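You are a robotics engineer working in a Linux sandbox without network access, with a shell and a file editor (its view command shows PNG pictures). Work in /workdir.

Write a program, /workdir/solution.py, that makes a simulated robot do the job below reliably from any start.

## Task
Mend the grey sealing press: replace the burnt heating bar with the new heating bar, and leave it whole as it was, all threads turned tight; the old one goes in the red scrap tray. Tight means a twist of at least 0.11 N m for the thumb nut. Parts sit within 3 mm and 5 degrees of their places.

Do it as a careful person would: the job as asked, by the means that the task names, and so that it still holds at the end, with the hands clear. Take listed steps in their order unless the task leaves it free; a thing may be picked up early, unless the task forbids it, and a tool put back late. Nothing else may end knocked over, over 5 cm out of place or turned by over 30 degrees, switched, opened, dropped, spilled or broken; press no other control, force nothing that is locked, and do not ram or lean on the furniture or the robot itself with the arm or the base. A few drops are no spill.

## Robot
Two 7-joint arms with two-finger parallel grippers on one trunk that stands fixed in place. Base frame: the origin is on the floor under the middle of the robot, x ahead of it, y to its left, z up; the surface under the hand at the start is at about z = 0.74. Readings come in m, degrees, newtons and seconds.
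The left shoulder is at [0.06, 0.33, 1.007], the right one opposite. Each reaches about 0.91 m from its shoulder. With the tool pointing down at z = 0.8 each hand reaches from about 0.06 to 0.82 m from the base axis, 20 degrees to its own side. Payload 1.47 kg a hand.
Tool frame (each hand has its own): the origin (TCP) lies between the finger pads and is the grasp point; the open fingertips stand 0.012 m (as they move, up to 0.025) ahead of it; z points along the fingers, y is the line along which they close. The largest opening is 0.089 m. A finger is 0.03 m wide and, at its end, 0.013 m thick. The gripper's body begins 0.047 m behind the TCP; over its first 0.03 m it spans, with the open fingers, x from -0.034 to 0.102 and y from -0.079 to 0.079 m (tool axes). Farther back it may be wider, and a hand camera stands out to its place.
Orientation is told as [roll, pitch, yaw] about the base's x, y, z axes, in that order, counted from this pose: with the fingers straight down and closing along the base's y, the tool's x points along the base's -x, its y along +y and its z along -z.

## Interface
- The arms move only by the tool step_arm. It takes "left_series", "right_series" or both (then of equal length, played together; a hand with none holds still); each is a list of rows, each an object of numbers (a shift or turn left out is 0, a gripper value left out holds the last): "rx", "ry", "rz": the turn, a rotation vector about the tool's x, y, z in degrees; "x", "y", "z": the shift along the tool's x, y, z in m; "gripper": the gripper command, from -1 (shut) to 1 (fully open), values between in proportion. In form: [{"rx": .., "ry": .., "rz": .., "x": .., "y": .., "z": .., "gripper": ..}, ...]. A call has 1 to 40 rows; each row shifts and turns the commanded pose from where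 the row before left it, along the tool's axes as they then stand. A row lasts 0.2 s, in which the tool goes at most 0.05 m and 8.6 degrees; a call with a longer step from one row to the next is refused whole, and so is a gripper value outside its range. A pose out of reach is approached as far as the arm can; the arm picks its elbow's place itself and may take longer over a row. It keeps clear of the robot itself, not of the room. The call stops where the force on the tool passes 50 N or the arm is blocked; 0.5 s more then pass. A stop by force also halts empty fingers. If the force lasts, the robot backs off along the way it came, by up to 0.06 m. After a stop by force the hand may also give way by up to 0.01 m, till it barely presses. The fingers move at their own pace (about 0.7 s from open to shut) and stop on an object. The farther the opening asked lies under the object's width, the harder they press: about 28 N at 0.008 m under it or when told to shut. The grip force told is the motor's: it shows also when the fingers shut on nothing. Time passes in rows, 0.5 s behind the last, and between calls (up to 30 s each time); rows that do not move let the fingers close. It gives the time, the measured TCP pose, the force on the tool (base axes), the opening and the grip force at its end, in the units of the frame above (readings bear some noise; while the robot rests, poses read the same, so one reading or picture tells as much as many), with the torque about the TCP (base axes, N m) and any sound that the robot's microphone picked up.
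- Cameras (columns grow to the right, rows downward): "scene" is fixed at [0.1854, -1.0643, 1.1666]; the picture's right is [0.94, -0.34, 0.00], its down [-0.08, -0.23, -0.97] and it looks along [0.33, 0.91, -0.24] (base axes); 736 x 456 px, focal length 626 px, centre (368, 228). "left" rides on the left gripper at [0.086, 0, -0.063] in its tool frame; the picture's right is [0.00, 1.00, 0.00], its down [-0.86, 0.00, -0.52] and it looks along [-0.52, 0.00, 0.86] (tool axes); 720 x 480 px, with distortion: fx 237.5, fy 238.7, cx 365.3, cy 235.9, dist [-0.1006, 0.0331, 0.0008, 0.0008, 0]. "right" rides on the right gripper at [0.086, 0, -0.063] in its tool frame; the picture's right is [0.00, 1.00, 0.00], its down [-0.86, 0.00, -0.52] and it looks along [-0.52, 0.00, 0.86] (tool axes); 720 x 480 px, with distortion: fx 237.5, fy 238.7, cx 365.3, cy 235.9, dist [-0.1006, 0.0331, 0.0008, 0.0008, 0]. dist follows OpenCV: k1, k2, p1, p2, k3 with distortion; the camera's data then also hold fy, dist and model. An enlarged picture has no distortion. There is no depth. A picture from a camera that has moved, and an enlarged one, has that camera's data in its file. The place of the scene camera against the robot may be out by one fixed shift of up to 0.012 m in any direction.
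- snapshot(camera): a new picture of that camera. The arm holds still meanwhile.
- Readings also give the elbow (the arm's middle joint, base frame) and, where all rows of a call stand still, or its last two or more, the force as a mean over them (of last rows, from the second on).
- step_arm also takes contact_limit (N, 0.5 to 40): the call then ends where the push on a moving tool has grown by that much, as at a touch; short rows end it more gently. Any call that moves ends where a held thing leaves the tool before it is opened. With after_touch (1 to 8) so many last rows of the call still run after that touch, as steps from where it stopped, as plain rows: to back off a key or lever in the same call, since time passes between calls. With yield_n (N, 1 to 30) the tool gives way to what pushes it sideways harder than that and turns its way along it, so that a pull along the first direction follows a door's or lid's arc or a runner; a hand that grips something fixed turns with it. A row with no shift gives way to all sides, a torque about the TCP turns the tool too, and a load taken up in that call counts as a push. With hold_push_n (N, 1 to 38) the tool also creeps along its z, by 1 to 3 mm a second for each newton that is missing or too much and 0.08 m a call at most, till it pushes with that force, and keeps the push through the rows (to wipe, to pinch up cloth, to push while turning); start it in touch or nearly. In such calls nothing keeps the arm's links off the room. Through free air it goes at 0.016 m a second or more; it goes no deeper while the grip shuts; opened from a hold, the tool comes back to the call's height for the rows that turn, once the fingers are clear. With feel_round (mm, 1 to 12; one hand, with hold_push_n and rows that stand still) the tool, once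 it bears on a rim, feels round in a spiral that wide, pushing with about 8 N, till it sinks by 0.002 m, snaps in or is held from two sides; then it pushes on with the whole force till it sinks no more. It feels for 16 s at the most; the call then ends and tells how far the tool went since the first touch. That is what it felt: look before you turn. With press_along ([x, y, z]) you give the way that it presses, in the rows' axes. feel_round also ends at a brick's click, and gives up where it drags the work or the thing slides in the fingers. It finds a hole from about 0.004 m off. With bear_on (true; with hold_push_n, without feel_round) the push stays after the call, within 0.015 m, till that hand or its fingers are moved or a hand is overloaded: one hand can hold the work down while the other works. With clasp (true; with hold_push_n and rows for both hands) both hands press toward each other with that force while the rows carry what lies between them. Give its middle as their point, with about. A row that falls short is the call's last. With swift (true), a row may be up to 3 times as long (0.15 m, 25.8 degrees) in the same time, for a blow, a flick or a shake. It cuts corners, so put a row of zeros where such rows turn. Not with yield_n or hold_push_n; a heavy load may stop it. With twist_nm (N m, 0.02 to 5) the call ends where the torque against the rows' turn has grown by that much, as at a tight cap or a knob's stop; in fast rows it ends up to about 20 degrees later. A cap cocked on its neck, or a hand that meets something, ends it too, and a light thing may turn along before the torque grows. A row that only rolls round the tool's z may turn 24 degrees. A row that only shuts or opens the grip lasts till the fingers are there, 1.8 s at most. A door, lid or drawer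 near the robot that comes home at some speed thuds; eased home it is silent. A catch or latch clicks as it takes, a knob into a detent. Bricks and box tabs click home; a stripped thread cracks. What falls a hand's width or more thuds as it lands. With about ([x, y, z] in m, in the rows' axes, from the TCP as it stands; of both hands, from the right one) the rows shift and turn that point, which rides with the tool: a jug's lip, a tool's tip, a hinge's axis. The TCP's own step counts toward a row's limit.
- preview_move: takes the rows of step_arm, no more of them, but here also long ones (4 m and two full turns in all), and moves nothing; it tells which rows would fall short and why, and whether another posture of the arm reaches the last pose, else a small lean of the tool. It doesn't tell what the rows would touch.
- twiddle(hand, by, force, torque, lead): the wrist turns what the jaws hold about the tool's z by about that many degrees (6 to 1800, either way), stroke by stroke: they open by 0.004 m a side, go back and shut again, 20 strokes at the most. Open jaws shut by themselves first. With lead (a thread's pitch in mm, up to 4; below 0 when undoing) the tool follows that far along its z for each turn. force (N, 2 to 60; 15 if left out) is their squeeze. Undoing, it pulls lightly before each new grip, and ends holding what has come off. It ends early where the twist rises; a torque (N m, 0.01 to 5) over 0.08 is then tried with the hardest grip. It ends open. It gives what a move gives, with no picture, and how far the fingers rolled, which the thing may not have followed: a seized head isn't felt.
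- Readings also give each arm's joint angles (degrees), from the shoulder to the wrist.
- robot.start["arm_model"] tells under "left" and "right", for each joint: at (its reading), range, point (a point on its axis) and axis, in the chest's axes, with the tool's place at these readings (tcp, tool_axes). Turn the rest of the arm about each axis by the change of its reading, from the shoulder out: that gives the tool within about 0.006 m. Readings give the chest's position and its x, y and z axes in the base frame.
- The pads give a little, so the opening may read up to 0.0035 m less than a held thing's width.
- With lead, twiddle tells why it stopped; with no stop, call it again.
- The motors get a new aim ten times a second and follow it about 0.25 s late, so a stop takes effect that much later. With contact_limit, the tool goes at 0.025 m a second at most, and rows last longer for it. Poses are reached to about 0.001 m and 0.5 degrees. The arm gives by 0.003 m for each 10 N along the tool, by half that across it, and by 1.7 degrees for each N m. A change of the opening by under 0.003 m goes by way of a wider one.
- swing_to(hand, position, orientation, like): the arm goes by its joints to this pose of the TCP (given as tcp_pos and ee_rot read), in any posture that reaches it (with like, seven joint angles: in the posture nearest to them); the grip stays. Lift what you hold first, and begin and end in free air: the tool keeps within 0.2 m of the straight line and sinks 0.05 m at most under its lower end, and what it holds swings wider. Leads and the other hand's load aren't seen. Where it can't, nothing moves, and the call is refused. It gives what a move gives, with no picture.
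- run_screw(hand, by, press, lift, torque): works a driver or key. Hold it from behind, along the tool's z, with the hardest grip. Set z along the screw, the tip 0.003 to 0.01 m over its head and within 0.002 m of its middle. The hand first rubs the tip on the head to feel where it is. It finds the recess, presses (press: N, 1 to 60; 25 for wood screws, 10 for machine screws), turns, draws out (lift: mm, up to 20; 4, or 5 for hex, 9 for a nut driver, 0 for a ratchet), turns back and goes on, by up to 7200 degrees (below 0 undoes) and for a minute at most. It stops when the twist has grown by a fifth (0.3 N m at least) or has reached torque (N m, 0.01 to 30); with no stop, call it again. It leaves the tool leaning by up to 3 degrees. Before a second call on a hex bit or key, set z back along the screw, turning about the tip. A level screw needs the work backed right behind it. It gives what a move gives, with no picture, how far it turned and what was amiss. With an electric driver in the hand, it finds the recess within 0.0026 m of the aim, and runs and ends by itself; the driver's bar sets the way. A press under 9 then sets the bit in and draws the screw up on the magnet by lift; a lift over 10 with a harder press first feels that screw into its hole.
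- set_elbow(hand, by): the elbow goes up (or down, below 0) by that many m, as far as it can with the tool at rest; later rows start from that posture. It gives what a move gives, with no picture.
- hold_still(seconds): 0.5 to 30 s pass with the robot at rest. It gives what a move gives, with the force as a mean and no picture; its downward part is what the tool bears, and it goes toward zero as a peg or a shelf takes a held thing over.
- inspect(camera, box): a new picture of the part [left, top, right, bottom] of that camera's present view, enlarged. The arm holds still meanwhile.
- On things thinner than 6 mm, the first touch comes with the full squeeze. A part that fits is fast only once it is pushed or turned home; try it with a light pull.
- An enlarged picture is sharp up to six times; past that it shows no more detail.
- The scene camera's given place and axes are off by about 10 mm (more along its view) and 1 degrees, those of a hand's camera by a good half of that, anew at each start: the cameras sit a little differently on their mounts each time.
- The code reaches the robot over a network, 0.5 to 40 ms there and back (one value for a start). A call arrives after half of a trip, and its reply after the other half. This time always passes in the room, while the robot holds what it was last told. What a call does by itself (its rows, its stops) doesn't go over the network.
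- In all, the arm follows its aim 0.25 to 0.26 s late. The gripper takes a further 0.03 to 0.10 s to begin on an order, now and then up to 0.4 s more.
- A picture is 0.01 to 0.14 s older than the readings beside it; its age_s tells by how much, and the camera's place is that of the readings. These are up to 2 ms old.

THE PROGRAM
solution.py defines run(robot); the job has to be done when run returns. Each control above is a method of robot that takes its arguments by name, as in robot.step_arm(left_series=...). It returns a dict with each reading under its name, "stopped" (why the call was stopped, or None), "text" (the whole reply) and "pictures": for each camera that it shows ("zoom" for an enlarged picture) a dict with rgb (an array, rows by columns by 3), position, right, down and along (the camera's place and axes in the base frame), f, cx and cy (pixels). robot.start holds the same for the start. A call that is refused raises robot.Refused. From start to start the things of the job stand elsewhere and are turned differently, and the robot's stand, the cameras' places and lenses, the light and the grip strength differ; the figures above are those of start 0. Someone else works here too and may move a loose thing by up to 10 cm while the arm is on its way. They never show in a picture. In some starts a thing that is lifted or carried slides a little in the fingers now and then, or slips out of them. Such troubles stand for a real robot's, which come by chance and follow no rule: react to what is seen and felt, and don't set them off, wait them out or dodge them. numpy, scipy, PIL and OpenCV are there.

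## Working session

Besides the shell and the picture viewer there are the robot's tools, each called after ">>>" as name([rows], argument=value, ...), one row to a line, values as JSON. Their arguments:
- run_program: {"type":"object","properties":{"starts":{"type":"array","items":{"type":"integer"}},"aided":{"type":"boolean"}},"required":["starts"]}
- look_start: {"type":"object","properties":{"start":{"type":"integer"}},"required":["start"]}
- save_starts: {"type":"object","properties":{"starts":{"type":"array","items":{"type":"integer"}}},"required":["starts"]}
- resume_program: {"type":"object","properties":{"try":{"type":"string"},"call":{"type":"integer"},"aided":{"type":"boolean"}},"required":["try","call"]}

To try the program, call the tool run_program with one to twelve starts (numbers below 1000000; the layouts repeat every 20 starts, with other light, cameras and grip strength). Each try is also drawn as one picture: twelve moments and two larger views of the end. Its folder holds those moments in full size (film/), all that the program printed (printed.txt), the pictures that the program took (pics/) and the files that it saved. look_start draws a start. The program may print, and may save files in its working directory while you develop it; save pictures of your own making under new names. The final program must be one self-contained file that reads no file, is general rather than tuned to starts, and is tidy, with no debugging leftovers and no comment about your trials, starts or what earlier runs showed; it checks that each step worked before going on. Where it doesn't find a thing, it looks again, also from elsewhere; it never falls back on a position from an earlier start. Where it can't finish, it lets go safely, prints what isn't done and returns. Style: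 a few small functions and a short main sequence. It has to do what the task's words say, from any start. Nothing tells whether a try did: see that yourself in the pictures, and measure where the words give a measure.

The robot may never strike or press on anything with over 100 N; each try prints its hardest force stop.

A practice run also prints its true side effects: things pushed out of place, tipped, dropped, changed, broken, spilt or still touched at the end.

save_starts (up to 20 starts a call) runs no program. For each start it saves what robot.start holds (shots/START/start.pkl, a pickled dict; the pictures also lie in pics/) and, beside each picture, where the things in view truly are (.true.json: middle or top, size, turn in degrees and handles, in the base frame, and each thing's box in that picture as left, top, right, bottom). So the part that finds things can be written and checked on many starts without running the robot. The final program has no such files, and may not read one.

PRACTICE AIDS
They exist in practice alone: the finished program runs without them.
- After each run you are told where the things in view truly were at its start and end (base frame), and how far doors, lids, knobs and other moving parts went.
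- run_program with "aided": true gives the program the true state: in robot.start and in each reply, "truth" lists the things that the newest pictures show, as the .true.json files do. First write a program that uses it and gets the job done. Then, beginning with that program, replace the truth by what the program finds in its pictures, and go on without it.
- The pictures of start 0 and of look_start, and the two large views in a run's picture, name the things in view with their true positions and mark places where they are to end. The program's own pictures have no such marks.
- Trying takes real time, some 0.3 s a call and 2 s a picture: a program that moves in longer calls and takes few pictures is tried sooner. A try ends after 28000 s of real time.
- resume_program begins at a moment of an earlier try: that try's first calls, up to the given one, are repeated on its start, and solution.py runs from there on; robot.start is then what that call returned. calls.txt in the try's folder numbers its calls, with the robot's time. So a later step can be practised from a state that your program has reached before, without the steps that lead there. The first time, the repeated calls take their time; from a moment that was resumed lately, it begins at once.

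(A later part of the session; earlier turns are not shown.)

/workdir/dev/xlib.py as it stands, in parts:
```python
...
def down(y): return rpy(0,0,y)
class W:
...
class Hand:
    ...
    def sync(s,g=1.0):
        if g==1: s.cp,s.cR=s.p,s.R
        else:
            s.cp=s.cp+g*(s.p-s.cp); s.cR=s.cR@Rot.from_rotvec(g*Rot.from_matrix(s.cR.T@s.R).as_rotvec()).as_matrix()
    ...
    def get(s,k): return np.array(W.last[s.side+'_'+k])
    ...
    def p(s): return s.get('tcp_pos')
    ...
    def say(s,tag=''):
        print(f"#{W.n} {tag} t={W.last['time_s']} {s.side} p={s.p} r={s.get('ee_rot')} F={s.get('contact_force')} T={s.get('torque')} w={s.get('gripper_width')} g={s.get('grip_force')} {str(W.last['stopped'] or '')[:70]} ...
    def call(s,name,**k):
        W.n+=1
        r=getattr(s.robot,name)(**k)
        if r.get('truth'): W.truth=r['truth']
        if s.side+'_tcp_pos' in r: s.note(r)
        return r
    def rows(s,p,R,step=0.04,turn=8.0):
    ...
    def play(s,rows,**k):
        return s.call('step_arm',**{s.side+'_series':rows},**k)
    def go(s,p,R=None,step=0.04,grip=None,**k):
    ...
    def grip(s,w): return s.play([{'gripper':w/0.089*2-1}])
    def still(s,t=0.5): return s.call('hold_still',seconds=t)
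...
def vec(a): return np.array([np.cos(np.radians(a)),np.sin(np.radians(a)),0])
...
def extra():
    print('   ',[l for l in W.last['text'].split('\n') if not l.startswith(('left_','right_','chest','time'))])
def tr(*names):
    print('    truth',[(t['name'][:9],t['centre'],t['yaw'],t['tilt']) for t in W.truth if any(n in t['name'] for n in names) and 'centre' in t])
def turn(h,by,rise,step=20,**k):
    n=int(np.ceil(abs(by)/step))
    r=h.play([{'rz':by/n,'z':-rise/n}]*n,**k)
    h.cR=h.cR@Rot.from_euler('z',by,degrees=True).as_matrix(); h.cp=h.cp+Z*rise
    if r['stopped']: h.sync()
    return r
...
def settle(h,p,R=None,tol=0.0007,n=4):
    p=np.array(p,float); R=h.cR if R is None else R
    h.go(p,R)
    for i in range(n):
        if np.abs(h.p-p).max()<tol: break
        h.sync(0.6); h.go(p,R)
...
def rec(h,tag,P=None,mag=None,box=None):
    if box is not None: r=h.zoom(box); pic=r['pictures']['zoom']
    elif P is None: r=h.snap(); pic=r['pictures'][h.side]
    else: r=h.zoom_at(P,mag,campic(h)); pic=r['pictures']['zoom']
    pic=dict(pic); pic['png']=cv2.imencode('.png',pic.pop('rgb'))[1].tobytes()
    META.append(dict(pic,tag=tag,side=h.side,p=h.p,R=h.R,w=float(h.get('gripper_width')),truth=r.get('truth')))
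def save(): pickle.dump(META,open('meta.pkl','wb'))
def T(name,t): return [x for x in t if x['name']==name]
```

View /workdir/runs/012_start5/film.png

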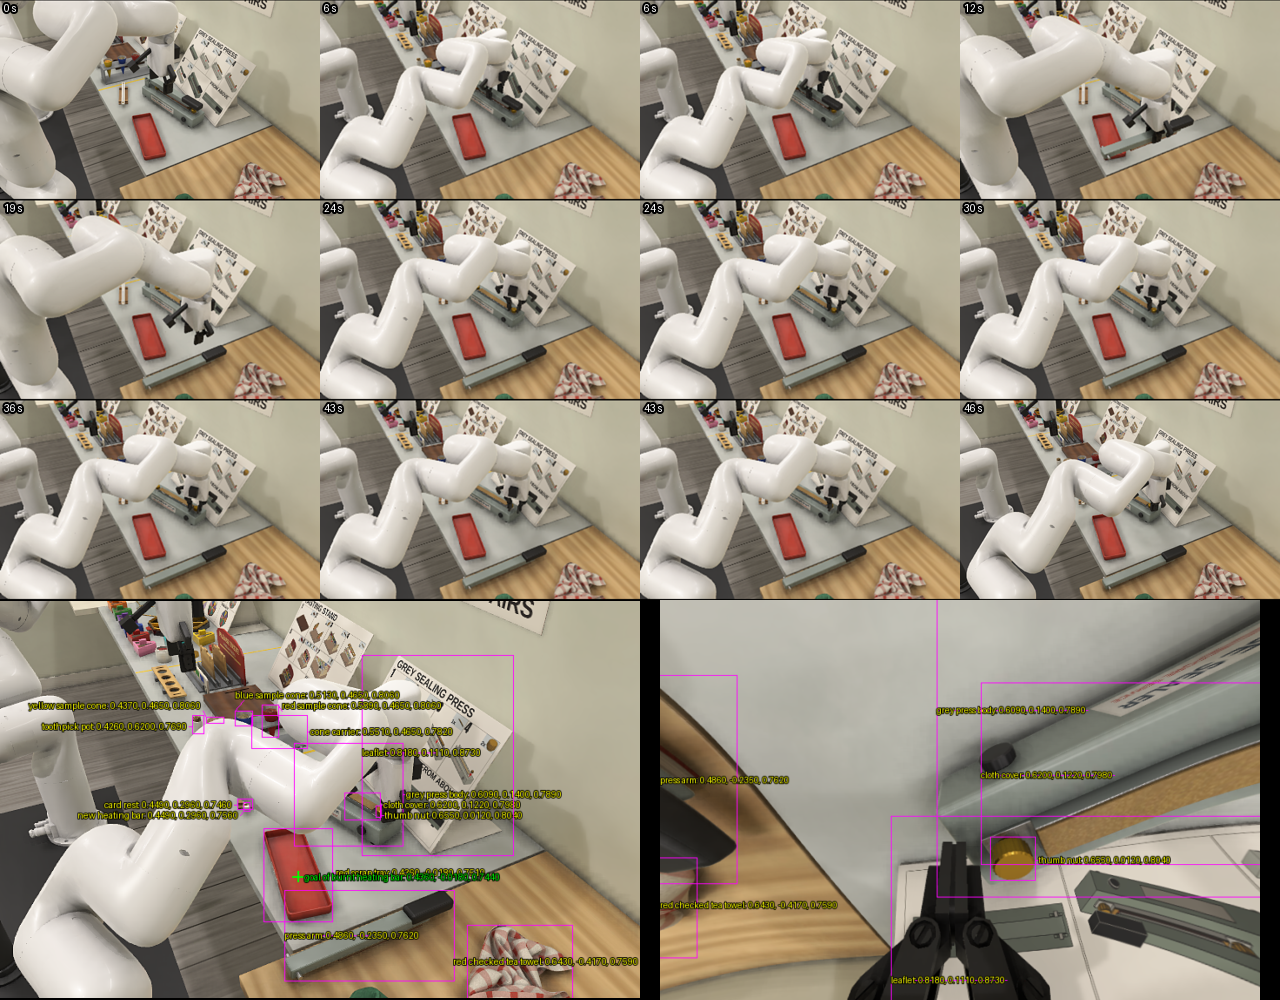

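```bash
cd /workdir/runs; f(){ sed -e 's/stopped in row/STOP/; s/ (\(left\|right\) hand)//; s/the force on the tool changed by as muc/force/' -e 's/ \+/ /g; s/ \(left\|right\) p=/ /; s/ g=.*STOP/ STOP/; s/ g=2[0-9.]*//' $1 | cut -c1-150; }; f 012_start3/log.txt | grep -v regrip | awk 'NR<8 || NR>17'
```

```text
#4 grip t=7.3 [ 0.6192 -0.0609 0.8377] r=[ 0. 0.1 -87.9] F=[-0.5 -0.3 0.3] T=[-0.05 -0.01 0. ] w=0.0309 
#9 put t=17.8 [ 0.4996 -0.3852 0.7733] r=[ 0.2 -0.1 0. ] F=[ 0.4 -0.3 -2. ] T=[0.03 0. 0.01] w=0.0309 STOP 9: force 
 truth [('thumb nut', [0.616, 0.055, 0.803], -88.0, 0), ('thumb nut', [0.623, -0.177, 0.803], -88.0, 0)]
 26.7 [0.6164 0.0543 0.8293] [-0.1 0. 10. ] [ 43. 39.4 -21.7 87.1 16.5 56.5 -153.4] 1.2033
#17 grip t=27.6 [0.6165 0.0556 0.8298] r=[-0.2 0.1 10.1] F=[-2.6 2.2 3.3] T=[-0.04 0.04 0.02] w=0.0231 
#18 turned t=29.9 [0.6156 0.0556 0.8297] r=[ 0.1 -0.1 140.1] F=[-3.9 -0.6 6.5] T=[ 0.03 0.11 -0.05] w=0.0227 
#22 turned t=36.9 [0.6132 0.0551 0.8278] r=[ 0.2 -0.5 139.3] F=[-8. 0. 4.9] T=[ 0.07 0.08 -0.1 ] w=0.0227 
#66 turned t=108.9 [0.614 0.0521 0.8297] r=[ 0.5 0. 138.8] F=[-5. -3.5 5.9] T=[-0.09 0.1 -0.03] w=0.0223 
#70 turned t=115.3 [0.6126 0.053 0.8295] r=[ 0.5 0. 139.1] F=[-8.1 -2.4 7.3] T=[-0.08 0.18 -0.01] w=0.0229 
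#71 pull 13 t=116.4 [0.6126 0.053 0.8295] r=[ 0.4 -0.1 139.2] F=[-2.7 -1.5 0. ] T=[-0.1 0.1 -0.05] w=0.0229 
#72 up t=118.3 [0.6121 0.0555 0.8463] r=[ 0.1 -0.6 139.4] F=[ -0.2 -2.2 -14.6] T=[ 0.01 -0.02 0. ] w=0.0223 
 truth [('thumb nut', [0.615, 0.053, 0.82], 34.0, 3), ('thumb nut', [0.625, -0.178, 0.804], -87.0, 3)]
#78 over 0.004 t=121.9 [0.616 0.06 0.8422] r=[ 0. 0. 140.1] F=[ 0.6 0.5 -14.5] T=[ 0.02 0. -0.02] w=0.0221 
#79 touch t=123.3 [0.6144 0.0609 0.8376] r=[ -0.1 -0.3 140.2] F=[ -0.7 1.7 -13.5] T=[0.12 0.04 0. ] w=0.0219 STOP 4: forceh 
#80 still t=124.3 [0.6151 0.0607 0.8381] r=[ -0.2 -0.3 140.3] F=[ -0.2 2.9 -12.5] T=[ 0.15 0.03 -0.02] w=0.0219 
 truth [('thumb nut', [0.619, 0.058, 0.81], 35.0, 1), ('thumb nut', [0.625, -0.174, 0.803], -88.0, 1)]
#86 over 0.003 t=128.4 [0.616 0.0574 0.8418] r=[ 0.1 0. 140. ] F=[ -0.1 3.4 -13.9] T=[0.15 0.04 0.02] w=0.022 
#87 touch t=130.3 [0.6159 0.0584 0.8357] r=[ 0.2 0. 140.1] F=[ -0.1 0.7 -13.8] T=[0.01 0.03 0.02] w=0.022 STOP 6: forceh 
#88 still t=131.3 [0.6159 0.0584 0.8357] r=[ 0.2 0. 140.1] F=[ -0.2 -0.6 -14.7] T=[0.01 0.06 0.02] w=0.022 
 truth [('thumb nut', [0.619, 0.056, 0.806], 35.0, 0), ('thumb nut', [0.625, -0.176, 0.803], -88.0, 0)]
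#91 over 0.002 t=133.1 [0.6159 0.0577 0.8414] r=[ 0.2 0. 140.1] F=[ 0.4 -1.3 -14.2] T=[ 0.01 0.05 -0.04] w=0.022 
#92 touch t=134.6 [0.616 0.0589 0.8369] r=[ 0.1 -0.2 140.3] F=[ -0.7 2.2 -12.2] T=[0.05 0.04 0. ] w=0.022 STOP 5: forceh 
#93 still t=135.6 [0.6165 0.0587 0.8371] r=[ -0.1 -0.1 140. ] F=[ -0.1 2.9 -13.8] T=[0.09 0.06 0.05] w=0.022 
 truth [('thumb nut', [0.62, 0.056, 0.807], 35.0, 0), ('thumb nut', [0.625, -0.176, 0.803], -88.0, 0)]
#100 over 0.001 t=140.3 [0.6156 0.0562 0.8423] r=[ 0. 0. 139.9] F=[-2.6 0.8 -7.4] T=[-0.91 0.51 -0.06] w=0.0206 
#101 touch t=140.9 [0.6162 0.0526 0.8446] r=[ 0.2 0.5 139.6] F=[-0.1 -0.6 -0.2] T=[-0.01 -0.02 0.03] w=0.0 STOP 1: forceh 
#102 still t=141.9 [0.6155 0.0527 0.8436] r=[ 0.2 0.4 139.6] F=[-0.1 0.4 0. ] T=[-0.02 0. 0. ] w=0.0 
 truth [('thumb nut', [0.62, 0.055, 0.806], 33.0, 0), ('thumb nut', [0.625, -0.177, 0.803], -89.0, 0)]
#108 over 0 t=146.2 [0.6156 0.0554 0.8425] r=[ 0.3 0. 140.1] F=[ 0.1 0.2 -0.4] T=[-0.02 0.02 0.01] w=0.0 
#109 touch t=147.6 [0.6157 0.0555 0.8389] r=[ 0.3 0. 140.1] F=[ 0.6 -0.2 1.1] T=[-0.02 -0.01 0. ] w=0.0 STOP 4: forceh 
#110 still t=148.6 [0.6158 0.0555 0.8389] r=[ 0.3 0. 140.1] F=[ 0.5 0. -0.2] T=[ 0. -0.01 -0.02] w=0.0 
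 truth [('thumb nut', [0.62, 0.055, 0.806], 33.0, 0), ('thumb nut', [0.625, -0.177, 0.803], -89.0, 0)]
#115 touch t=152.5 [0.6161 0.055 0.8387] r=[ -0.3 0.2 140.1] F=[-0.3 0.6 1.4] T=[ 0. -0.03 -0.01] w=0.0 STOP 4: forceh 
#116 turned in t=155.2 [0.6163 0.0555 0.8386] r=[ 0.2 -0.3 9.6] F=[-1.3 1. 4.1] T=[-0.02 0.04 0.03] w=0.0 
#117 pull 0 t=156.3 [0.6159 0.0549 0.8425] r=[ 0.2 -0.3 9.5] F=[-0.3 -0.4 0.2] T=[-0.02 0.02 0. ] w=0.0 
#121 turned in t=165.3 [0.6202 0.0556 0.8294] r=[-0.4 -0.6 10.3] F=[ 5.7 -0.2 3.9] T=[-0.05 -0.08 0.03] w=0.0223 
#122 pull 1 t=166.3 [0.6191 0.0557 0.8296] r=[-0.3 -0.6 10.4] F=[-0.4 0.4 0.5] T=[0.06 0.06 0.01] w=0.0223 STOP 2: forceh 
#127 turned in t=176.3 [0.6198 0.0551 0.8297] r=[-0.1 0.1 10. ] F=[-4.1 1.1 2.8] T=[-0.04 0.08 0.07] w=0.0228 
#128 pull 2 t=177.3 [0.6198 0.0551 0.8297] r=[-0.1 0.1 9.9] F=[-3.6 1. 1.8] T=[-0.05 0.08 -0.03] w=0.0228 STOP 2: forceh 
#133 turned in t=187.3 [0.6245 0.056 0.8298] r=[-0.5 -0.6 10.1] F=[4.5 1.5 1.7] T=[-0.06 -0.08 0.06] w=0.0224 
#134 pull 3 t=188.2 [0.6235 0.0562 0.8296] r=[-0.5 -0.6 10. ] F=[2.4 0.7 0.2] T=[-0.02 -0.06 -0.02] w=0.0224 STOP 2: forceh 
#139 turned in t=198.5 [0.6214 0.0554 0.8298] r=[0.4 0.5 9.8] F=[-2.4 1.7 3. ] T=[-0.06 0.04 0.02] w=0.0228 
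#143 turned in t=207.8 [0.6208 0.0557 0.8298] r=[-0.2 0. 10.4] F=[-3.4 2.8 3. ] T=[0.01 0. 0.02] w=0.0227 
#147 turned in t=217.2 [0.6205 0.055 0.8297] r=[-0.2 -0.1 29.3] F=[0.6 0.4 0.2] T=[-0.01 -0.02 -0.03] w=0.0223 STOP 10: the torque grew by the amount 
 ["left joints allow a turn about the tool's z of: [70.0, -320.0]", 'STOP 10: the torque grew by the amount asked; the commanded pose is now the measu
#148 tight t=218.2 [0.6205 0.055 0.8297] r=[-0.3 -0.1 29.4] F=[-0.2 0.8 1.2] T=[-0.09 -0.02 0.01] w=0.0223 
 truth [('cloth cov', [0.623, -0.06, 0.798], -89.0, 0), ('thumb nut', [0.622, 0.056, 0.805], -43.0, 0), ('thumb nut', [0.625, -0.176, 0.803], -89.0, 0
#152 tw t=229.9 [0.6219 0.0565 0.8297] r=[-0.1 -0.1 50.3] F=[-0.6 -0.4 -0.1] T=[0. 0.01 0.02] w=0.0347 g=0.0 
 ['fingers rolled: 90.0', 'strokes: 2']
 truth [('cloth cov', [0.623, -0.06, 0.798], -89.0, 0), ('thumb nut', [0.621, 0.056, 0.804], -133.0, 0), ('thumb nut', [0.625, -0.176, 0.803], -89.0, 
```

```bash
cd /workdir/runs; f(){ sed -e 's/stopped in row/STOP/; s/ (\(left\|right\) hand)//; s/the force on the tool changed by as muc/force/' -e 's/ \+/ /g; s/ \(left\|right\) p=/ /; s/ g=.*STOP/ STOP/; s/ g=2[0-9.]*//' $1 | cut -c1-150; }; f 012_start6/log.txt | grep -v regrip | awk 'NR>20' | awk '!/more/ || NR%3==0'
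```

```text
#77 turned t=121.8 [0.6135 0.1612 0.83 ] r=[ 0.2 -0.4 139.6] F=[-7.6 1.3 4.8] T=[ 0.1 0.21 -0.04] w=0.0223 
#78 pull 14 t=123.0 [0.6136 0.1612 0.83 ] r=[ 0.2 -0.5 139.6] F=[-3.6 1.1 0.9] T=[-0.02 0.05 -0.02] w=0.0223 STOP 3: forceh 
#83 turned t=130.9 [0.6169 0.1605 0.83 ] r=[ 0. -0.3 139.6] F=[-3.7 2.7 2.6] T=[0.03 0.08 0.02] w=0.0224 
#84 pull 15 t=132.1 [0.617 0.1604 0.83 ] r=[ -0.1 -0.5 139.8] F=[-2.4 2.2 0. ] T=[0.02 0.02 0.03] w=0.0224 STOP 3: forceh 
#89 turned t=138.9 [0.6171 0.1597 0.8306] r=[ -0.2 -0.2 139.7] F=[0.8 2.2 0.9] T=[ 0.05 0. -0.01] w=0.0227 
#90 pull 16 t=140.0 [0.6169 0.1593 0.834 ] r=[ -0.2 -0.3 139.6] F=[ 1.1 3.5 -1.9] T=[ 0.05 -0.05 0.03] w=0.0227 
#91 up t=141.9 [0.617 0.1589 0.8556] r=[ -0.1 -0.1 139.4] F=[-0.4 -0.9 -0.7] T=[ 0.02 -0.01 0.02] w=0.0227 
 truth [('thumb nut', [0.617, 0.159, 0.833], -42.0, 0), ('thumb nut', [0.606, -0.071, 0.803], -93.0, 0)]
#94 over 0.004 t=143.4 [0.6163 0.1642 0.8424] r=[ 0.1 0.3 139.9] F=[ 0.3 0.5 -0.6] T=[ 0.02 -0.05 -0.01] w=0.0227 
#95 touch t=145.3 [0.6165 0.1641 0.8347] r=[ 0.1 0.4 139.9] F=[-0.4 0.1 -0.6] T=[0. 0. 0.03] w=0.0227 STOP 7: forceh 
#96 still t=146.3 [0.6165 0.1641 0.8347] r=[ 0.1 0.4 139.9] F=[0.5 0. 0.1] T=[ 0. -0.02 -0.01] w=0.0227 
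 truth [('thumb nut', [0.617, 0.164, 0.812], -42.0, 0), ('thumb nut', [0.606, -0.071, 0.803], -93.0, 0)]
#99 over 0.003 t=148.2 [0.6164 0.1626 0.8423] r=[ -0.1 -0.1 139.9] F=[-0.4 -0.4 -0.4] T=[ 0.01 -0.02 0.01] w=0.0227 
#100 touch t=150.0 [0.6157 0.1626 0.8348] r=[ -0.1 -0.1 139.9] F=[ 0.1 -0.4 0.4] T=[ 0.02 -0.02 -0.05] w=0.0227 STOP 6: forceh 
#101 still t=151.0 [0.6157 0.1626 0.8348] r=[ -0.1 -0.1 139.9] F=[-0.8 0.2 0.5] T=[-0.01 0. -0.02] w=0.0227 
 truth [('thumb nut', [0.616, 0.163, 0.812], -42.0, 0), ('thumb nut', [0.606, -0.071, 0.803], -93.0, 0)]
#105 over 0.002 t=153.6 [0.6159 0.1621 0.8414] r=[ -0.1 -0.1 139.9] F=[-0.2 0.4 -0.1] T=[0. 0. 0.01] w=0.0227 
#106 touch t=155.3 [0.6157 0.1622 0.8347] r=[ 0. -0.1 139.9] F=[-0.2 0.1 -0.2] T=[ 0.02 -0.02 -0.02] w=0.0227 STOP 6: forceh 
#107 still t=156.3 [0.6158 0.1622 0.8347] r=[ -0.1 -0.1 139.9] F=[-0.8 0.5 0.2] T=[ 0.03 0.03 -0.01] w=0.0227 
 truth [('thumb nut', [0.616, 0.162, 0.812], -42.0, 0), ('thumb nut', [0.606, -0.071, 0.803], -93.0, 0)]
#110 over 0.001 t=158.2 [0.6155 0.1616 0.842 ] r=[ -0.1 -0.1 140.4] F=[-1.2 0. -1. ] T=[-0.04 -0.04 0.01] w=0.0227 
#111 touch t=159.9 [0.6157 0.1614 0.8345] r=[ -0.1 -0.1 140.4] F=[ 0.2 -0.2 0.1] T=[ 0. -0.02 0.02] w=0.0227 STOP 6: forceh 
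#112 still t=160.9 [0.6157 0.1614 0.8345] r=[ -0.1 -0.1 140.4] F=[-0.2 -0.4 0.4] T=[0. 0. 0.01] w=0.0227 
 truth [('thumb nut', [0.616, 0.161, 0.812], -41.0, 0), ('thumb nut', [0.606, -0.071, 0.803], -93.0, 0)]
#115 over 0 t=162.8 [0.6166 0.16 0.842 ] r=[ 0.4 -0.3 139.9] F=[ 0.3 0.7 -0.6] T=[0.01 0.01 0.02] w=0.0227 
#116 touch t=164.9 [0.6167 0.1603 0.8307] r=[ 0.2 -0.1 139.9] F=[ 2.7 0. -1.7] T=[0. 0.01 0.01] w=0.0227 STOP 8: forceh 
#117 still t=165.9 [0.6167 0.1604 0.8307] r=[ 0.2 0. 140. ] F=[ 2.8 1.2 -3.6] T=[-0.04 -0.03 -0.03] w=0.0227 
 truth [('thumb nut', [0.616, 0.16, 0.808], -42.0, 0), ('thumb nut', [0.606, -0.071, 0.803], -92.0, 0)]
#122 touch t=170.2 [0.6159 0.1608 0.8349] r=[ -0.3 0.1 140. ] F=[-0.5 -0.4 -1.1] T=[0.01 0.03 0.03] w=0.0227 STOP 6: forceh 
#123 turned in t=172.9 [0.615 0.1608 0.8307] r=[-0.2 0. 9.8] F=[-3. -0.9 -0.7] T=[0.01 0.03 0.03] w=0.0227 
#124 pull 0 t=173.9 [0.615 0.1608 0.8307] r=[-0.2 0.1 9.7] F=[-4. -1. -0.2] T=[-0.01 0.03 -0.02] w=0.0227 STOP 2: forceh 
#129 turned in t=184.6 [0.6137 0.16 0.8298] r=[-0.1 0.1 32.8] F=[-0.3 -0.7 1.2] T=[-0.03 -0.05 -0.01] w=0.0228 STOP 10: the torque grew by the amount 
 ["left joints allow a turn about the tool's z of: [80.0, -340.0]", 'STOP 10: the torque grew by the amount asked; the commanded pose is now the measu
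#130 tight t=185.6 [0.6137 0.16 0.8298] r=[-0.1 0.1 32.9] F=[ 0.8 -0.4 0.2] T=[-0.01 -0.01 -0.05] w=0.0228 
 truth [('cloth cov', [0.61, 0.045, 0.798], -92.0, 0), ('thumb nut', [0.615, 0.161, 0.808], 80.0, 0), ('thumb nut', [0.606, -0.071, 0.803], -92.0, 0)]
#136 more t=192.7 [0.6147 0.1608 0.8296] r=[ 0.2 0.3 138.5] F=[-0.1 0.9 4.1] T=[-0.03 0.08 -0.01] w=0.0228 
#142 more t=197.9 [0.6147 0.1607 0.8295] r=[ 0.1 0. 132.3] F=[3.5 1.8 3.6] T=[-0.04 -0.01 0.01] w=0.0228 
#148 more t=203.0 [0.6147 0.1607 0.8295] r=[ 0.2 0.1 126.3] F=[0.2 1.8 4.7] T=[ 0.03 0.06 -0.01] w=0.0228 
#154 more t=208.2 [0.6147 0.1608 0.8295] r=[ 0.2 0.1 120.2] F=[2.3 2.3 3.6] T=[-0.01 0.04 -0.01] w=0.0228 
#160 more t=213.3 [0.6147 0.1607 0.8295] r=[ 0. 0.1 114.2] F=[2.6 2.1 3.5] T=[-0.02 0.02 -0.04] w=0.0228 
#166 more t=218.5 [0.6147 0.1608 0.8295] r=[ 0. 0.2 108.4] F=[1.7 0.8 4.2] T=[0.01 0.04 0.01] w=0.0228 
#172 more t=223.7 [0.6147 0.1608 0.8295] r=[ 0. 0.2 102.3] F=[1.3 2. 2.9] T=[0.02 0.07 0.01] w=0.0228 
#178 more t=228.8 [0.6147 0.1607 0.8294] r=[-0.1 0.1 96.3] F=[2.3 3.4 3.5] T=[0.07 0.01 0.02] w=0.0228 
#184 more t=233.9 [0.6147 0.1607 0.8294] r=[-0.2 0.1 90.2] F=[1.2 2.1 4.4] T=[ 0.02 -0.01 0.02] w=0.0228 
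#190 more t=239.1 [0.6147 0.1606 0.8294] r=[-0.2 -0.1 84.2] F=[2.5 1.5 4.1] T=[0.03 0.09 0.04] w=0.0228 
 truth [('cloth cov', [0.61, 0.045, 0.798], -92.0, 0), ('thumb nut', [0.615, 0.161, 0.807], 20.0, 0), ('thumb nut', [0.606, -0.071, 0.803], -92.0, 0)]
 truth [('cloth cov', [0.61, 0.045, 0.798], -92.0, 0), ('thumb nut', [0.615, 0.161, 0.807], 20.0, 0), ('thumb nut', [0.606, -0.071, 0.803], -92.0, 0)]
```

```bash
cd /workdir/dev; cat > e11.py <<'EOF'
ZN=0.8313
def pull(h,tag):
    z=h.cp.copy(); r=h.play(h.rows(z+Z*0.004,h.cR,0.002)+[{}]*3); h.cp=z+Z*0.004; h.say('   pull '+tag)
    held=h.get('contact_force')[2]<-2.5
    if held: settle(h,z,tol=0.0006)
    return held
def nut(h): rec(h,'held',h.p-Z*0.02,4); tr('nut')
def run(robot):
    R=Hand(robot,'right'); L=Hand(robot,'left'); t=robot.start['truth']
    cov=T('cloth cover',t)[0]; c=np.array(cov['centre'])*[1,1,0]; th=cov['yaw']; u=vec(th)
    var={-77:0,-88:1,-75:2,-93:3}[int(th)]
    nuts=sorted([np.array(x['centre'])*[1,1,0] for x in T('thumb nut',t)],key=lambda p:p[1])
    L.go([0.35,0.35,1.08])
    R.go(c+Z*0.93,down(th),grip=0.06)
    settle(R,c+Z*0.838); R.grip(0)
    R.go(c+Z*0.87,step=0.005); R.go(c+Z*0.92)
    q=np.array([0.5,{0:-0.335,1:-0.385,2:-0.235,3:-0.285}[var],0])
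    R.go(q+Z*0.92,down(0)); R.go(q+Z*0.80)
    R.go(q+Z*0.74,step=0.004,contact_limit=4)
    R.grip(0.05); R.go(q+Z*0.92)
    if var%2: R.go([0.35,-0.35,1.05]); h=L; n=nuts[1]; a0,a1=10,140
    else: h=R; n=nuts[0]; a0,a1=-140,-10
    h.go(n+Z*0.92,down(a0),grip=0.031); settle(h,n+Z*ZN,tol=0.0005); h.say('at')
    h.grip(0); h.say('grip')
    if var<2:
        for i in range(4): turn(h,-2,0); h.still(1); h.say('less')
        turn(h,-122,0,step=15); h.say('turned'); nut(h)
        if var==0:
            turn(h,110,0,step=15)
            for i in range(9): turn(h,2,0); h.still(1); h.say('more')
            nut(h); h.grip(0.031); turn(h,-120,0); h.grip(0)
            for i in range(40):
                turn(h,3,0); h.still(1); h.say('more')
                if i%8==7: nut(h)
        else:
            h.grip(0.031); h.call('twiddle',hand=h.side,by=360,force=20,lead=0.8,torque=0.18); h.sync(); h.say('tw'); extra(); nut(h)
            h.grip(0.031); settle(h,n+Z*ZN,down(a1),tol=0.0005); h.grip(0)
            turn(h,60,0,step=2,twist_nm=0.25); h.say('twist'); extra(); nut(h)
            h.grip(0.031); settle(h,n+Z*ZN,down(a1),tol=0.0005); h.grip(0)
            for i in range(12): turn(h,-1,0); h.still(1); h.say('less')
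            nut(h)
    else:
        for i in range(22):
            turn(h,-130,0,step=15); h.say('turned')
            if h.get('gripper_width')<0.02: return
            if i>13 and not pull(h,str(i)): break
            h.grip(0.031); turn(h,130,0,step=19); h.grip(0)
        h.go(h.cp+Z*0.02,step=0.003); h.say('up'); nut(h)
        settle(h,n+Z*0.843+[0.0015,0.0015,0],down(a1)); h.go(h.cp-Z*0.02,step=0.002,contact_limit=3); h.say('  touch')
        h.play([{}]*3,hold_push_n=4,feel_round=4); h.sync(); h.say('felt'); extra(); nut(h)
        turn(h,130,0,step=12); h.say('turned in'); pull(h,'')
        h.grip(0.031); settle(h,h.cp*[1,1,0]+Z*ZN,down((a0+a1)/2),tol=0.0005)
        for i in range(5):
            h.call('twiddle',hand=h.side,by=1800,force=20,torque=0.18); h.sync(); h.say('tw'); extra(); nut(h)
            if W.last['stopped']: break
    h.grip(0.035); h.go(h.cp+Z*0.1); rec(h,'end'); tr('nut','cover'); save()
EOF
cat xlib.py e11.py > ../solution.py
cat > /workdir/lg.sh <<'EOF'
#!/bin/bash
sed -e 's/stopped in row/STOP/; s/ (\(left\|right\) hand)//; s/the force on the tool changed by as muc.*/force/' -e 's/ \+/ /g; s/ \(left\|right\) p=/ /; s/ g=.*STOP/ STOP/; s/ g=2[0-9.]*//; s/thumb nut/n/g' /workdir/runs/$1/log.txt | cut -c1-${2:-170}
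EOF
chmod +x /workdir/lg.sh
```

```text
(no output)
```

>>> run_program(starts=[1,3,5,6], aided=true)

```text
start 1: the program ran to its end; ended at 164 s after 140 calls; force stops 5, the hardest at 72 N; side effects: none; picture: runs/013_start1/film.png
truly, at the start (base frame, m): grey press body middle [0.537, 0.101, 0.789], turned -77.0 degrees; new heating bar middle [0.385, 0.078, 0.756], turned -96.0 degrees; cloth cover middle [0.546, 0.083, 0.798], turned -77.0 degrees; press arm middle [0.542, 0.097, 0.827], turned -77.0 degrees; thumb nut middle [0.52, 0.196, 0.803], turned -77.0 degrees; thumb nut middle [0.572, -0.03, 0.803], turned -77.0 degrees; scrap tray top [0.496, -0.171, 0.744], turned 162.0 degrees; yellow sample cone middle [0.387, 0.365, 0.806], turned -90.0 degrees; blue sample cone middle [0.463, 0.365, 0.806], turned -90.0 degrees; red scrap tray middle [0.496, -0.171, 0.751], turned 162.0 degrees; red sample cone middle [0.539, 0.365, 0.806], turned -90.0 degrees; cone carrier middle [0.501, 0.365, 0.782], turned -90.0 degrees; card rest middle [0.385, 0.078, 0.746], turned -96.0 degrees; green sample cone middle [0.615, 0.365, 0.806], turned -90.0 degrees; leaflet middle [0.789, -0.05, 0.873], turned -93.0 degrees; toothpick pot middle [0.376, 0.52, 0.769], turned -90.0 degrees
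truly, at the end (base frame, m): grey press body middle [0.537, 0.102, 0.789], turned -77.0 degrees; new heating bar middle [0.385, 0.078, 0.756], turned -96.0 degrees; cloth cover middle [0.546, 0.083, 0.798], turned -77.0 degrees; press arm middle [0.543, 0.098, 0.827], turned -77.0 degrees; thumb nut middle [0.52, 0.196, 0.803], turned -77.0 degrees; thumb nut middle [0.572, -0.03, 0.803], turned -77.0 degrees; scrap tray top [0.496, -0.171, 0.744], turned 162.0 degrees; yellow sample cone middle [0.387, 0.365, 0.806], turned -90.0 degrees; leaflet middle [0.789, -0.05, 0.873], turned -93.0 degrees; blue sample cone middle [0.463, 0.365, 0.806], turned -90.0 degrees; red scrap tray middle [0.496, -0.171, 0.751], turned 162.0 degrees; card rest middle [0.385, 0.078, 0.746], turned -96.0 degrees; red sample cone middle [0.539, 0.365, 0.806], turned -90.0 degrees; cone carrier middle [0.501, 0.365, 0.782], turned -90.0 degrees; toothpick pot middle [0.376, 0.52, 0.769], turned -90.0 degrees; green sample cone middle [0.615, 0.365, 0.806], turned -90.0 degrees

start 3: the program ran to its end; ended at 101 s after 72 calls; force stops 0; side effects: none; picture: runs/013_start3/film.png
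truly, at the start (base frame, m): grey press body middle [0.615, -0.041, 0.789], turned -88.0 degrees; new heating bar middle [0.474, 0.069, 0.756], turned -62.0 degrees; cloth cover middle [0.619, -0.061, 0.798], turned -88.0 degrees; press arm middle [0.619, -0.046, 0.827], turned -88.0 degrees; thumb nut middle [0.616, 0.055, 0.803], turned -88.0 degrees; thumb nut middle [0.623, -0.177, 0.803], turned -88.0 degrees; scrap tray top [0.442, -0.162, 0.744], turned -59.0 degrees; yellow sample cone middle [0.387, 0.315, 0.806], turned -90.0 degrees; blue sample cone middle [0.463, 0.315, 0.806], turned -90.0 degrees; card rest middle [0.474, 0.069, 0.746], turned -62.0 degrees; red scrap tray middle [0.442, -0.162, 0.751], turned -59.0 degrees; red sample cone middle [0.539, 0.315, 0.806], turned -90.0 degrees; cone carrier middle [0.501, 0.315, 0.782], turned -90.0 degrees; green sample cone middle [0.615, 0.315, 0.806], turned -90.0 degrees
truly, at the end (base frame, m): grey press body middle [0.615, -0.041, 0.789], turned -88.0 degrees; new heating bar middle [0.474, 0.069, 0.756], turned -62.0 degrees; cloth cover middle [0.619, -0.061, 0.798], turned -88.0 degrees; press arm middle [0.485, -0.385, 0.762], turned 0.0 degrees; thumb nut middle [0.616, 0.055, 0.803], turned -108.0 degrees; thumb nut middle [0.623, -0.176, 0.803], turned -88.0 degrees; scrap tray top [0.442, -0.162, 0.744], turned -59.0 degrees; leaflet middle [0.785, -0.02, 0.873], turned -88.0 degrees; card rest middle [0.474, 0.069, 0.746], turned -62.0 degrees; green sample cone middle [0.615, 0.315, 0.806], turned -90.0 degrees; red sample cone middle [0.539, 0.315, 0.806], turned -90.0 degrees; blue sample cone middle [0.463, 0.315, 0.806], turned -90.0 degrees; cone carrier middle [0.501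, 0.315, 0.782], turned -90.0 degrees; red scrap tray middle [0.442, -0.162, 0.751], turned -59.0 degrees; yellow sample cone middle [0.387, 0.315, 0.806], turned -90.0 degrees; green t-shirt middle [0.356, -0.585, 0.762]

start 5: the program ran to its end; ended at 311 s after 112 calls; force stops 0; side effects: none; picture: runs/013_start5/film.png
truly, at the start (base frame, m): grey press body middle [0.61, 0.109, 0.789], turned -75.0 degrees; new heating bar middle [0.449, 0.296, 0.756], turned -111.0 degrees; cloth cover middle [0.619, 0.091, 0.798], turned -75.0 degrees; press arm middle [0.616, 0.106, 0.827], turned -75.0 degrees; thumb nut middle [0.589, 0.203, 0.803], turned -75.0 degrees; thumb nut middle [0.65, -0.021, 0.803], turned -75.0 degrees; scrap tray top [0.436, -0.018, 0.744], turned -101.0 degrees; red scrap tray middle [0.436, -0.018, 0.751], turned -101.0 degrees; yellow sample cone middle [0.437, 0.465, 0.806], turned -90.0 degrees; blue sample cone middle [0.513, 0.465, 0.806], turned -90.0 degrees; card rest middle [0.449, 0.296, 0.746], turned -111.0 degrees; red sample cone middle [0.589, 0.465, 0.806], turned -90.0 degrees; cone carrier middle [0.551, 0.465, 0.782], turned -90.0 degrees; green sample cone middle [0.665, 0.465, 0.806], turned -90.0 degrees; green t-shirt middle [0.406, -0.435, 0.762]
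truly, at the end (base frame, m): grey press body middle [0.611, 0.109, 0.789], turned -75.0 degrees; new heating bar middle [0.449, 0.296, 0.756], turned -111.0 degrees; cloth cover middle [0.62, 0.091, 0.798], turned -75.0 degrees; press arm middle [0.486, -0.235, 0.762], turned 0.0 degrees; thumb nut middle [0.589, 0.203, 0.803], turned -75.0 degrees; thumb nut middle [0.651, -0.021, 0.803], turned -55.0 degrees; scrap tray top [0.436, -0.018, 0.744], turned -101.0 degrees; leaflet middle [0.818, 0.111, 0.873], turned -92.0 degrees; red scrap tray middle [0.436, -0.018, 0.751], turned -101.0 degrees; yellow sample cone middle [0.437, 0.465, 0.806], turned -90.0 degrees; blue sample cone middle [0.513, 0.465, 0.806], turned -90.0 degrees; card rest middle [0.449, 0.296, 0.746], turned -111.0 degrees; red sample cone middle [0.589, 0.465, 0.806], turned -90.0 degrees; cone carrier middle [0.551, 0.465, 0.782], turned -90.0 degrees; green sample cone middle [0.665, 0.465, 0.806], turned -90.0 degrees; toothpick pot middle [0.426, 0.62, 0.769], turned -90.0 degrees

start 6: the program ran to its end; ended at 329 s after 127 calls; force stops 0; side effects: none; picture: runs/013_start6/film.png
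truly, at the start (base frame, m): grey press body middle [0.608, 0.064, 0.789], turned -93.0 degrees; new heating bar middle [0.493, 0.186, 0.756], turned -89.0 degrees; cloth cover middle [0.611, 0.044, 0.798], turned -93.0 degrees; press arm middle [0.612, 0.059, 0.827], turned -93.0 degrees; thumb nut middle [0.616, 0.16, 0.803], turned -93.0 degrees; thumb nut middle [0.606, -0.072, 0.803], turned -93.0 degrees; scrap tray top [0.486, -0.091, 0.744], turned -88.0 degrees; yellow sample cone middle [0.487, 0.415, 0.806], turned -90.0 degrees; red scrap tray middle [0.486, -0.091, 0.751], turned -88.0 degrees; card rest middle [0.493, 0.186, 0.746], turned -89.0 degrees; blue sample cone middle [0.563, 0.415, 0.806], turned -90.0 degrees; red sample cone middle [0.639, 0.415, 0.806], turned -90.0 degrees; cone carrier middle [0.601, 0.415, 0.782], turned -90.0 degrees; green sample cone middle [0.715, 0.415, 0.806], turned -90.0 degrees; green t-shirt middle [0.456, -0.485, 0.762]
truly, at the end (base frame, m): grey press body middle [0.606, 0.066, 0.789], turned -92.0 degrees; new heating bar middle [0.493, 0.186, 0.756], turned -89.0 degrees; cloth cover middle [0.609, 0.046, 0.798], turned -92.0 degrees; press arm middle [0.485, -0.284, 0.762], turned 0.0 degrees; thumb nut middle [0.613, 0.161, 0.803], turned -76.0 degrees; thumb nut middle [0.606, -0.07, 0.803], turned -92.0 degrees; scrap tray top [0.486, -0.091, 0.744], turned -88.0 degrees; card rest middle [0.493, 0.186, 0.746], turned -89.0 degrees; red sample cone middle [0.639, 0.415, 0.806], turned -90.0 degrees; blue sample cone middle [0.563, 0.415, 0.806], turned -90.0 degrees; green sample cone middle [0.715, 0.415, 0.806], turned -90.0 degrees; cone carrier middle [0.601, 0.415, 0.782], turned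 -90.0 degrees; yellow sample cone middle [0.487, 0.415, 0.806], turned -90.0 degrees; leaflet middle [0.874, -0.001, 0.873], turned -89.0 degrees; green t-shirt middle [0.456, -0.485, 0.762]; red scrap tray middle [0.486, -0.091, 0.751], turned -88.0 degrees
```

```bash
cd /workdir; ./lg.sh 013_start1 | head -12; ./lg.sh 013_start3 200; ./lg.sh 013_start5 260| tail -22;  ./lg.sh 013_start6 260| tail -17
```

```text
#18 at t=30.8 [ 0.5749 -0.0251 0.8743] r=[ 0.2 0.8 -139.6] F=[-1.7 -2.6 8.4] T=[-0.11 0.16 0.03] w=0.0307 STOP 2: the force on the tool passed its limit 
#19 grip t=32.1 [ 0.574 -0.023 0.8737] r=[ 0.3 1.1 -139.3] F=[-2.6 1.3 5.3] T=[ 0.02 0.2 -0.02] w=0.0 
#21 less t=34.3 [ 0.5745 -0.0229 0.8737] r=[ 0. 0.9 -137.8] F=[-2.1 1.2 4.7] T=[ 0.03 0.13 -0.03] w=0.0 
#23 less t=36.6 [ 0.5744 -0.0223 0.8738] r=[ 0.2 1. -135.7] F=[-0.5 1.8 4.5] T=[ 0.03 0.12 -0.05] w=0.0 
#25 less t=38.8 [ 0.5743 -0.0221 0.8738] r=[ 0.6 1.1 -133.5] F=[-0.8 2.3 5.7] T=[-0.01 0.12 -0.06] w=0.0 
#27 less t=41.0 [ 0.5742 -0.0222 0.8739] r=[ 0.4 1.2 -131.7] F=[-0.5 2.1 5.2] T=[-0.01 0.06 -0.03] w=0.0 
#28 turned t=43.5 [ 0.575 -0.0235 0.8737] r=[ 0.7 -1. -9.3] F=[-2. 1.1 6.2] T=[-0.03 0.16 -0.05] w=0.0 
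 truth [('n', [0.52, 0.196, 0.803], -77.0, 0), ('n', [0.572, -0.03, 0.803], -77.0, 0)]
#32 more t=47.9 [ 0.5751 -0.0256 0.874 ] r=[ 0.8 0.9 -121.7] F=[ 1.2 -1.7 5.1] T=[-0.07 0.01 0.03] w=0.0 
#34 more t=50.1 [ 0.5755 -0.0253 0.8739] r=[ 0.6 0.8 -124. ] F=[ 1.7 -2.5 5.8] T=[-0.08 0.07 0.06] w=0.0 
#36 more t=52.3 [ 0.5757 -0.0255 0.8739] r=[ 0.8 0.7 -125.9] F=[-0.2 -1.6 5.8] T=[-0.08 0.08 0.01] w=0.0 
#38 more t=54.5 [ 0.5759 -0.026 0.8738] r=[ 0.6 0.8 -128. ] F=[ 0.7 -1.9 5.9] T=[-0.09 0.09 0.03] w=0.0 
#17 at t=29.2 [0.6161 0.0552 0.8313] r=[ 0.1 -0.3 10. ] F=[-0.1 0. -0.6] T=[-0.01 0. 0. ] w=0.0308 g=0.1 
#18 grip t=30.2 [0.616 0.0555 0.8309] r=[ 0.1 -0.3 10.1] F=[-0.5 1.9 1.3] T=[ 0. -0.01 0.04] w=0.0228 
#20 less t=32.4 [0.616 0.0554 0.8309] r=[ 0.1 -0.4 11.8] F=[1. 2.2 0. ] T=[-0.04 -0.03 -0.02] w=0.0228 
#22 less t=34.6 [0.616 0.0554 0.8309] r=[ 0.1 -0.4 13.8] F=[0.2 2.3 0.1] T=[ 0.01 -0.04 0. ] w=0.0228 
#24 less t=36.8 [0.616 0.0554 0.8309] r=[ 0.1 -0.4 15.7] F=[-0.2 0.5 0.6] T=[-0.01 -0.02 -0.02] w=0.0228 
#26 less t=39.0 [0.6159 0.0554 0.8309] r=[ 0.1 -0.6 18.1] F=[ 2.3 -1.6 0.4] T=[ 0.08 -0.03 -0.03] w=0.0228 
#27 turned t=41.3 [0.6159 0.0555 0.8312] r=[ -0.2 0.1 140.4] F=[ 0.5 1.6 -0.1] T=[-0.01 0. 0.02] w=0.0228 
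 truth [('n', [0.616, 0.055, 0.803], 41.0, 0), ('n', [0.623, -0.176, 0.803], -88.0, 0)]
#30 tw t=57.5 [0.6161 0.0556 0.8307] r=[-0.1 -0.1 44.6] F=[-0.7 -0.5 0.2] T=[-0.01 0.02 -0.02] w=0.0343 g=0.1 the twist at the wrist rose to the torque asked for 
 ['fingers rolled: 112.0', 'strokes: 3', 'stopped: the twist at the wrist rose to the torque asked for']
 truth [('n', [0.616, 0.055, 0.803], -120.0, 0), ('n', [0.623, -0.177, 0.803], -88.0, 0)]
#36 twist t=65.2 [0.6162 0.055 0.8312] r=[ 0. 0. 132.7] F=[0.5 0.6 1.3] T=[-0.02 -0.03 0.01] w=0.0223 STOP 5: the torque grew by the amount asked; the 
 ["left joints allow a turn about the tool's z of: [180.0, -230.0]", 'STOP 5: the torque grew by the amount asked; the commanded pose is now the measured one']
 truth [('n', [0.616, 0.055, 0.803], -120.0, 0), ('n', [0.623, -0.177, 0.803], -88.0, 0)]
#46 less t=73.1 [0.6161 0.0554 0.8315] r=[ 0.3 0.1 141. ] F=[-1.2 -2.1 0.1] T=[ 0.1 -0.02 -0.11] w=0.0223 
#48 less t=75.4 [0.6161 0.0554 0.8315] r=[ 0.3 0.1 141.9] F=[0.2 0. 0. ] T=[ 0. 0. -0.02] w=0.0223 
#50 less t=77.6 [0.6161 0.0555 0.8315] r=[ 0.4 0.1 143. ] F=[-2. -1.9 2.7] T=[-0.03 0.01 -0.07] w=0.0223 
#52 less t=79.8 [0.6161 0.0554 0.8315] r=[ 0.3 0.1 144. ] F=[-0.4 -1.1 2.7] T=[-0.07 0.04 -0.03] w=0.0223 
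#54 less t=82.0 [0.6161 0.0554 0.8315] r=[ 0.3 0.1 145. ] F=[-0.9 0.3 1.9] T=[-0.02 0.04 -0.05] w=0.0223 
#56 less t=84.2 [0.6161 0.0554 0.8315] r=[ 0.3 0.1 146. ] F=[-0.5 0.6 -0.1] T=[-0.03 0.01 0. ] w=0.0223 
#58 less t=86.5 [0.6161 0.0554 0.8315] r=[ 0.3 0.1 147. ] F=[ 0. -0.7 0.2] T=[ 0.01 0.01 -0.06] w=0.0223 
#60 less t=88.8 [0.6162 0.0555 0.8315] r=[ 0.3 0.1 148. ] F=[-1.9 -1.8 0.9] T=[ 0. 0.03 -0.04] w=0.0223 
#62 less t=91.0 [0.6162 0.0555 0.8315] r=[ 0.4 0. 148.9] F=[-1.5 -2.2 -0.9] T=[ 0.05 0.01 -0.05] w=0.0223 
#64 less t=93.3 [0.6162 0.0555 0.8315] r=[ 0.4 0.1 150.1] F=[-0.3 0.3 -0.4] T=[ 0.05 -0.01 -0.04] w=0.0223 
#66 less t=95.5 [0.6162 0.0555 0.8315] r=[ 0.4 0.1 151. ] F=[ 0.2 0.5 -0.2] T=[ 0. -0.01 -0.03] w=0.0223 
#68 less t=97.7 [0.6162 0.0555 0.8315] r=[ 0.4 0.1 152. ] F=[-1. 0. 0.6] T=[ 0.05 0.01 -0.02] w=0.0223 
 truth [('n', [0.616, 0.055, 0.803], -108.0, 0), ('n', [0.623, -0.176, 0.803], -88.0, 0)]
 truth [('cloth cov', [0.619, -0.061, 0.798], -88.0, 0), ('n', [0.616, 0.055, 0.803], -108.0, 0), ('n', [0.623, -0.176, 0.803], -88.0, 0)]
#73 turned t=114.3 [ 0.6495 -0.0212 0.8313] r=[ 0.1 -0.4 -10.6] F=[0.6 0.2 0.1] T=[ 0.03 -0.04 0.08] w=0.0223 
#77 turned t=121.2 [ 0.6493 -0.0214 0.8319] r=[ 0.1 0. -10.4] F=[0. 1. 0.3] T=[-0.01 0.05 0.01] w=0.0229 
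#78 pull 14 t=123.0 [ 0.6488 -0.0216 0.8319] r=[ 0.1 -0.1 -10.5] F=[ 3.2 2.2 -4.7] T=[ 0.04 -0.09 0.01] w=0.0229 
#85 turned t=131.7 [ 0.65 -0.0208 0.8311] r=[-0.1 0. -9.4] F=[-2.8 -2.6 1.8] T=[ 0.04 0.01 -0.03] w=0.0228 
#86 pull 15 t=133.5 [ 0.65 -0.0208 0.8312] r=[-0.1 0.1 -9.7] F=[-1. -2.4 -6.3] T=[0.06 0.02 0.03] w=0.0228 
#91 turned t=141.2 [ 0.6507 -0.0207 0.8313] r=[ 0.1 0. -9.6] F=[0.6 0.5 3.6] T=[ 0.02 -0.03 -0.01] w=0.0224 
#92 pull 16 t=142.9 [ 0.6504 -0.0206 0.8343] r=[ 0. 0.1 -9.9] F=[-0.2 -0.1 -0.2] T=[ 0.02 -0.02 0.03] w=0.0224 
#93 up t=144.8 [ 0.6505 -0.0208 0.8509] r=[ 0.1 0.1 -10. ] F=[-0.3 -0.4 0.4] T=[0. 0. 0.02] w=0.0 STOP 7: the held thing left the tool; the comma 
 truth [('n', [0.589, 0.203, 0.803], -75.0, 0), ('n', [0.651, -0.021, 0.808], -25.0, 0)]
#96 touch t=146.8 [ 0.6521 -0.0194 0.8401] r=[ 0. 0.1 -10. ] F=[-1. 0.1 0.4] T=[-0.02 -0.03 0.01] w=0.0 STOP 4: force
#97 felt t=164.0 [ 0.6503 -0.0204 0.8399] r=[ 0.2 -0.1 -9.9] F=[-0.2 0.1 3.5] T=[-0.01 0.01 0.01] w=0.0 
 ["right joints allow a turn about the tool's z of: [340.0, -50.0]", 'the right tool went since the first touch: [-0.0018, -0.001, 0.0]']
 truth [('n', [0.589, 0.203, 0.803], -75.0, 0), ('n', [0.651, -0.021, 0.808], -24.0, 0)]
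#99 turned in t=167.1 [ 0.6498 -0.0213 0.8399] r=[ 0.2 0.3 -140.2] F=[-1.6 -2.4 5.2] T=[-0.06 0.12 -0.06] w=0.0 
#100 pull t=168.8 [ 0.6488 -0.0207 0.8398] r=[ 0.1 0.1 -140. ] F=[ 0.3 -0.4 0.6] T=[0.01 0.03 0.02] w=0.0 
#106 tw t=235.8 [ 0.6504 -0.0215 0.8305] r=[ 0.4 0. 34.9] F=[ 0.3 0.7 -0.8] T=[ 0. -0.02 0.01] w=0.0342 g=0.1 
 ['fingers rolled: 1150.0', 'strokes: 7']
 truth [('n', [0.589, 0.203, 0.803], -75.0, 0), ('n', [0.651, -0.021, 0.805], 141.0, 0)]
#108 tw t=309.3 [ 0.6516 -0.0207 0.8298] r=[ -0.1 -0.5 -159.9] F=[ 0. 0.1 -0.1] T=[-0.03 0. -0.02] w=0.0342 g=0.1 the twist at the wrist rose to the torque asked for 
 ['fingers rolled: 904.0', 'strokes: 8', 'stopped: the twist at the wrist rose to the torque asked for']
 truth [('n', [0.589, 0.203, 0.803], -75.0, 0), ('n', [0.651, -0.021, 0.803], -55.0, 0)]
 truth [('cloth cov', [0.62, 0.091, 0.798], -75.0, 0), ('n', [0.589, 0.203, 0.803], -75.0, 0), ('n', [0.651, -0.021, 0.803], -55.0, 0)]
 truth [('n', [0.617, 0.156, 0.832], -47.0, 1), ('n', [0.606, -0.071, 0.803], -92.0, 0)]
#103 touch t=148.2 [0.6173 0.1618 0.8372] r=[ -0.2 -0.1 140. ] F=[-0.6 0.2 0.7] T=[-0.02 0.01 0. ] w=0.0229 STOP 5: force
#104 felt t=156.3 [0.6148 0.1618 0.8329] r=[ 0.5 0.2 140.1] F=[ 0.2 -1.1 -0.3] T=[-0.03 -0.05 0. ] w=0.0229 STOP 3: it sank and bears again, or is held from 
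 ["left joints allow a turn about the tool's z of: [150.0, -230.0]", 'the left tool went since the first touch: [-0.0026, -0.0003, -0.0042]', 'STOP 3: it sank and bears again, or is held from two sides; the commanded pose is now the measured one']
 truth [('n', [0.616, 0.161, 0.808], -48.0, 0), ('n', [0.606, -0.071, 0.803], -92.0, 0)]
#106 turned in t=159.1 [0.616 0.1614 0.8326] r=[-0.6 0. 9.8] F=[ 5.4 -0.9 -2.8] T=[-0.02 -0.07 0.03] w=0.0229 
#107 pull t=160.8 [0.6139 0.1616 0.8326] r=[-0.5 0.2 9.7] F=[ 3. -0.6 -6.1] T=[-0.02 -0.08 0.02] w=0.0229 
#119 tw t=240.3 [0.613 0.1614 0.8295] r=[ 0. -0.2 120.1] F=[0. 0.1 0.4] T=[ 0.04 0. -0.05] w=0.035 g=0.1 
 ['fingers rolled: 915.0', 'strokes: 7']
 truth [('n', [0.613, 0.161, 0.806], 9.0, 0), ('n', [0.606, -0.071, 0.803], -92.0, 0)]
#121 tw t=305.1 [0.6131 0.1614 0.8295] r=[ -0.4 -0.5 -20.4] F=[-0.7 -0.1 -0.3] T=[0.02 0.01 0. ] w=0.0346 g=0.1 
 ['fingers rolled: 1040.0', 'strokes: 7']
 truth [('n', [0.613, 0.161, 0.803], 54.0, 0), ('n', [0.606, -0.07, 0.803], -92.0, 0)]
#123 tw t=327.6 [0.6129 0.1618 0.8294] r=[-0.2 0.5 89.7] F=[-0.8 -0.2 -0.1] T=[0. 0.01 0.01] w=0.0346 g=0.1 the twist at the wrist rose to the torque asked for 
 ['fingers rolled: 111.0', 'strokes: 3', 'stopped: the twist at the wrist rose to the torque asked for']
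 truth [('n', [0.613, 0.161, 0.803], -76.0, 0), ('n', [0.606, -0.07, 0.803], -92.0, 0)]
 truth [('cloth cov', [0.609, 0.046, 0.798], -92.0, 0), ('n', [0.613, 0.161, 0.803], -76.0, 0), ('n', [0.606, -0.07, 0.803], -92.0, 0)]
```

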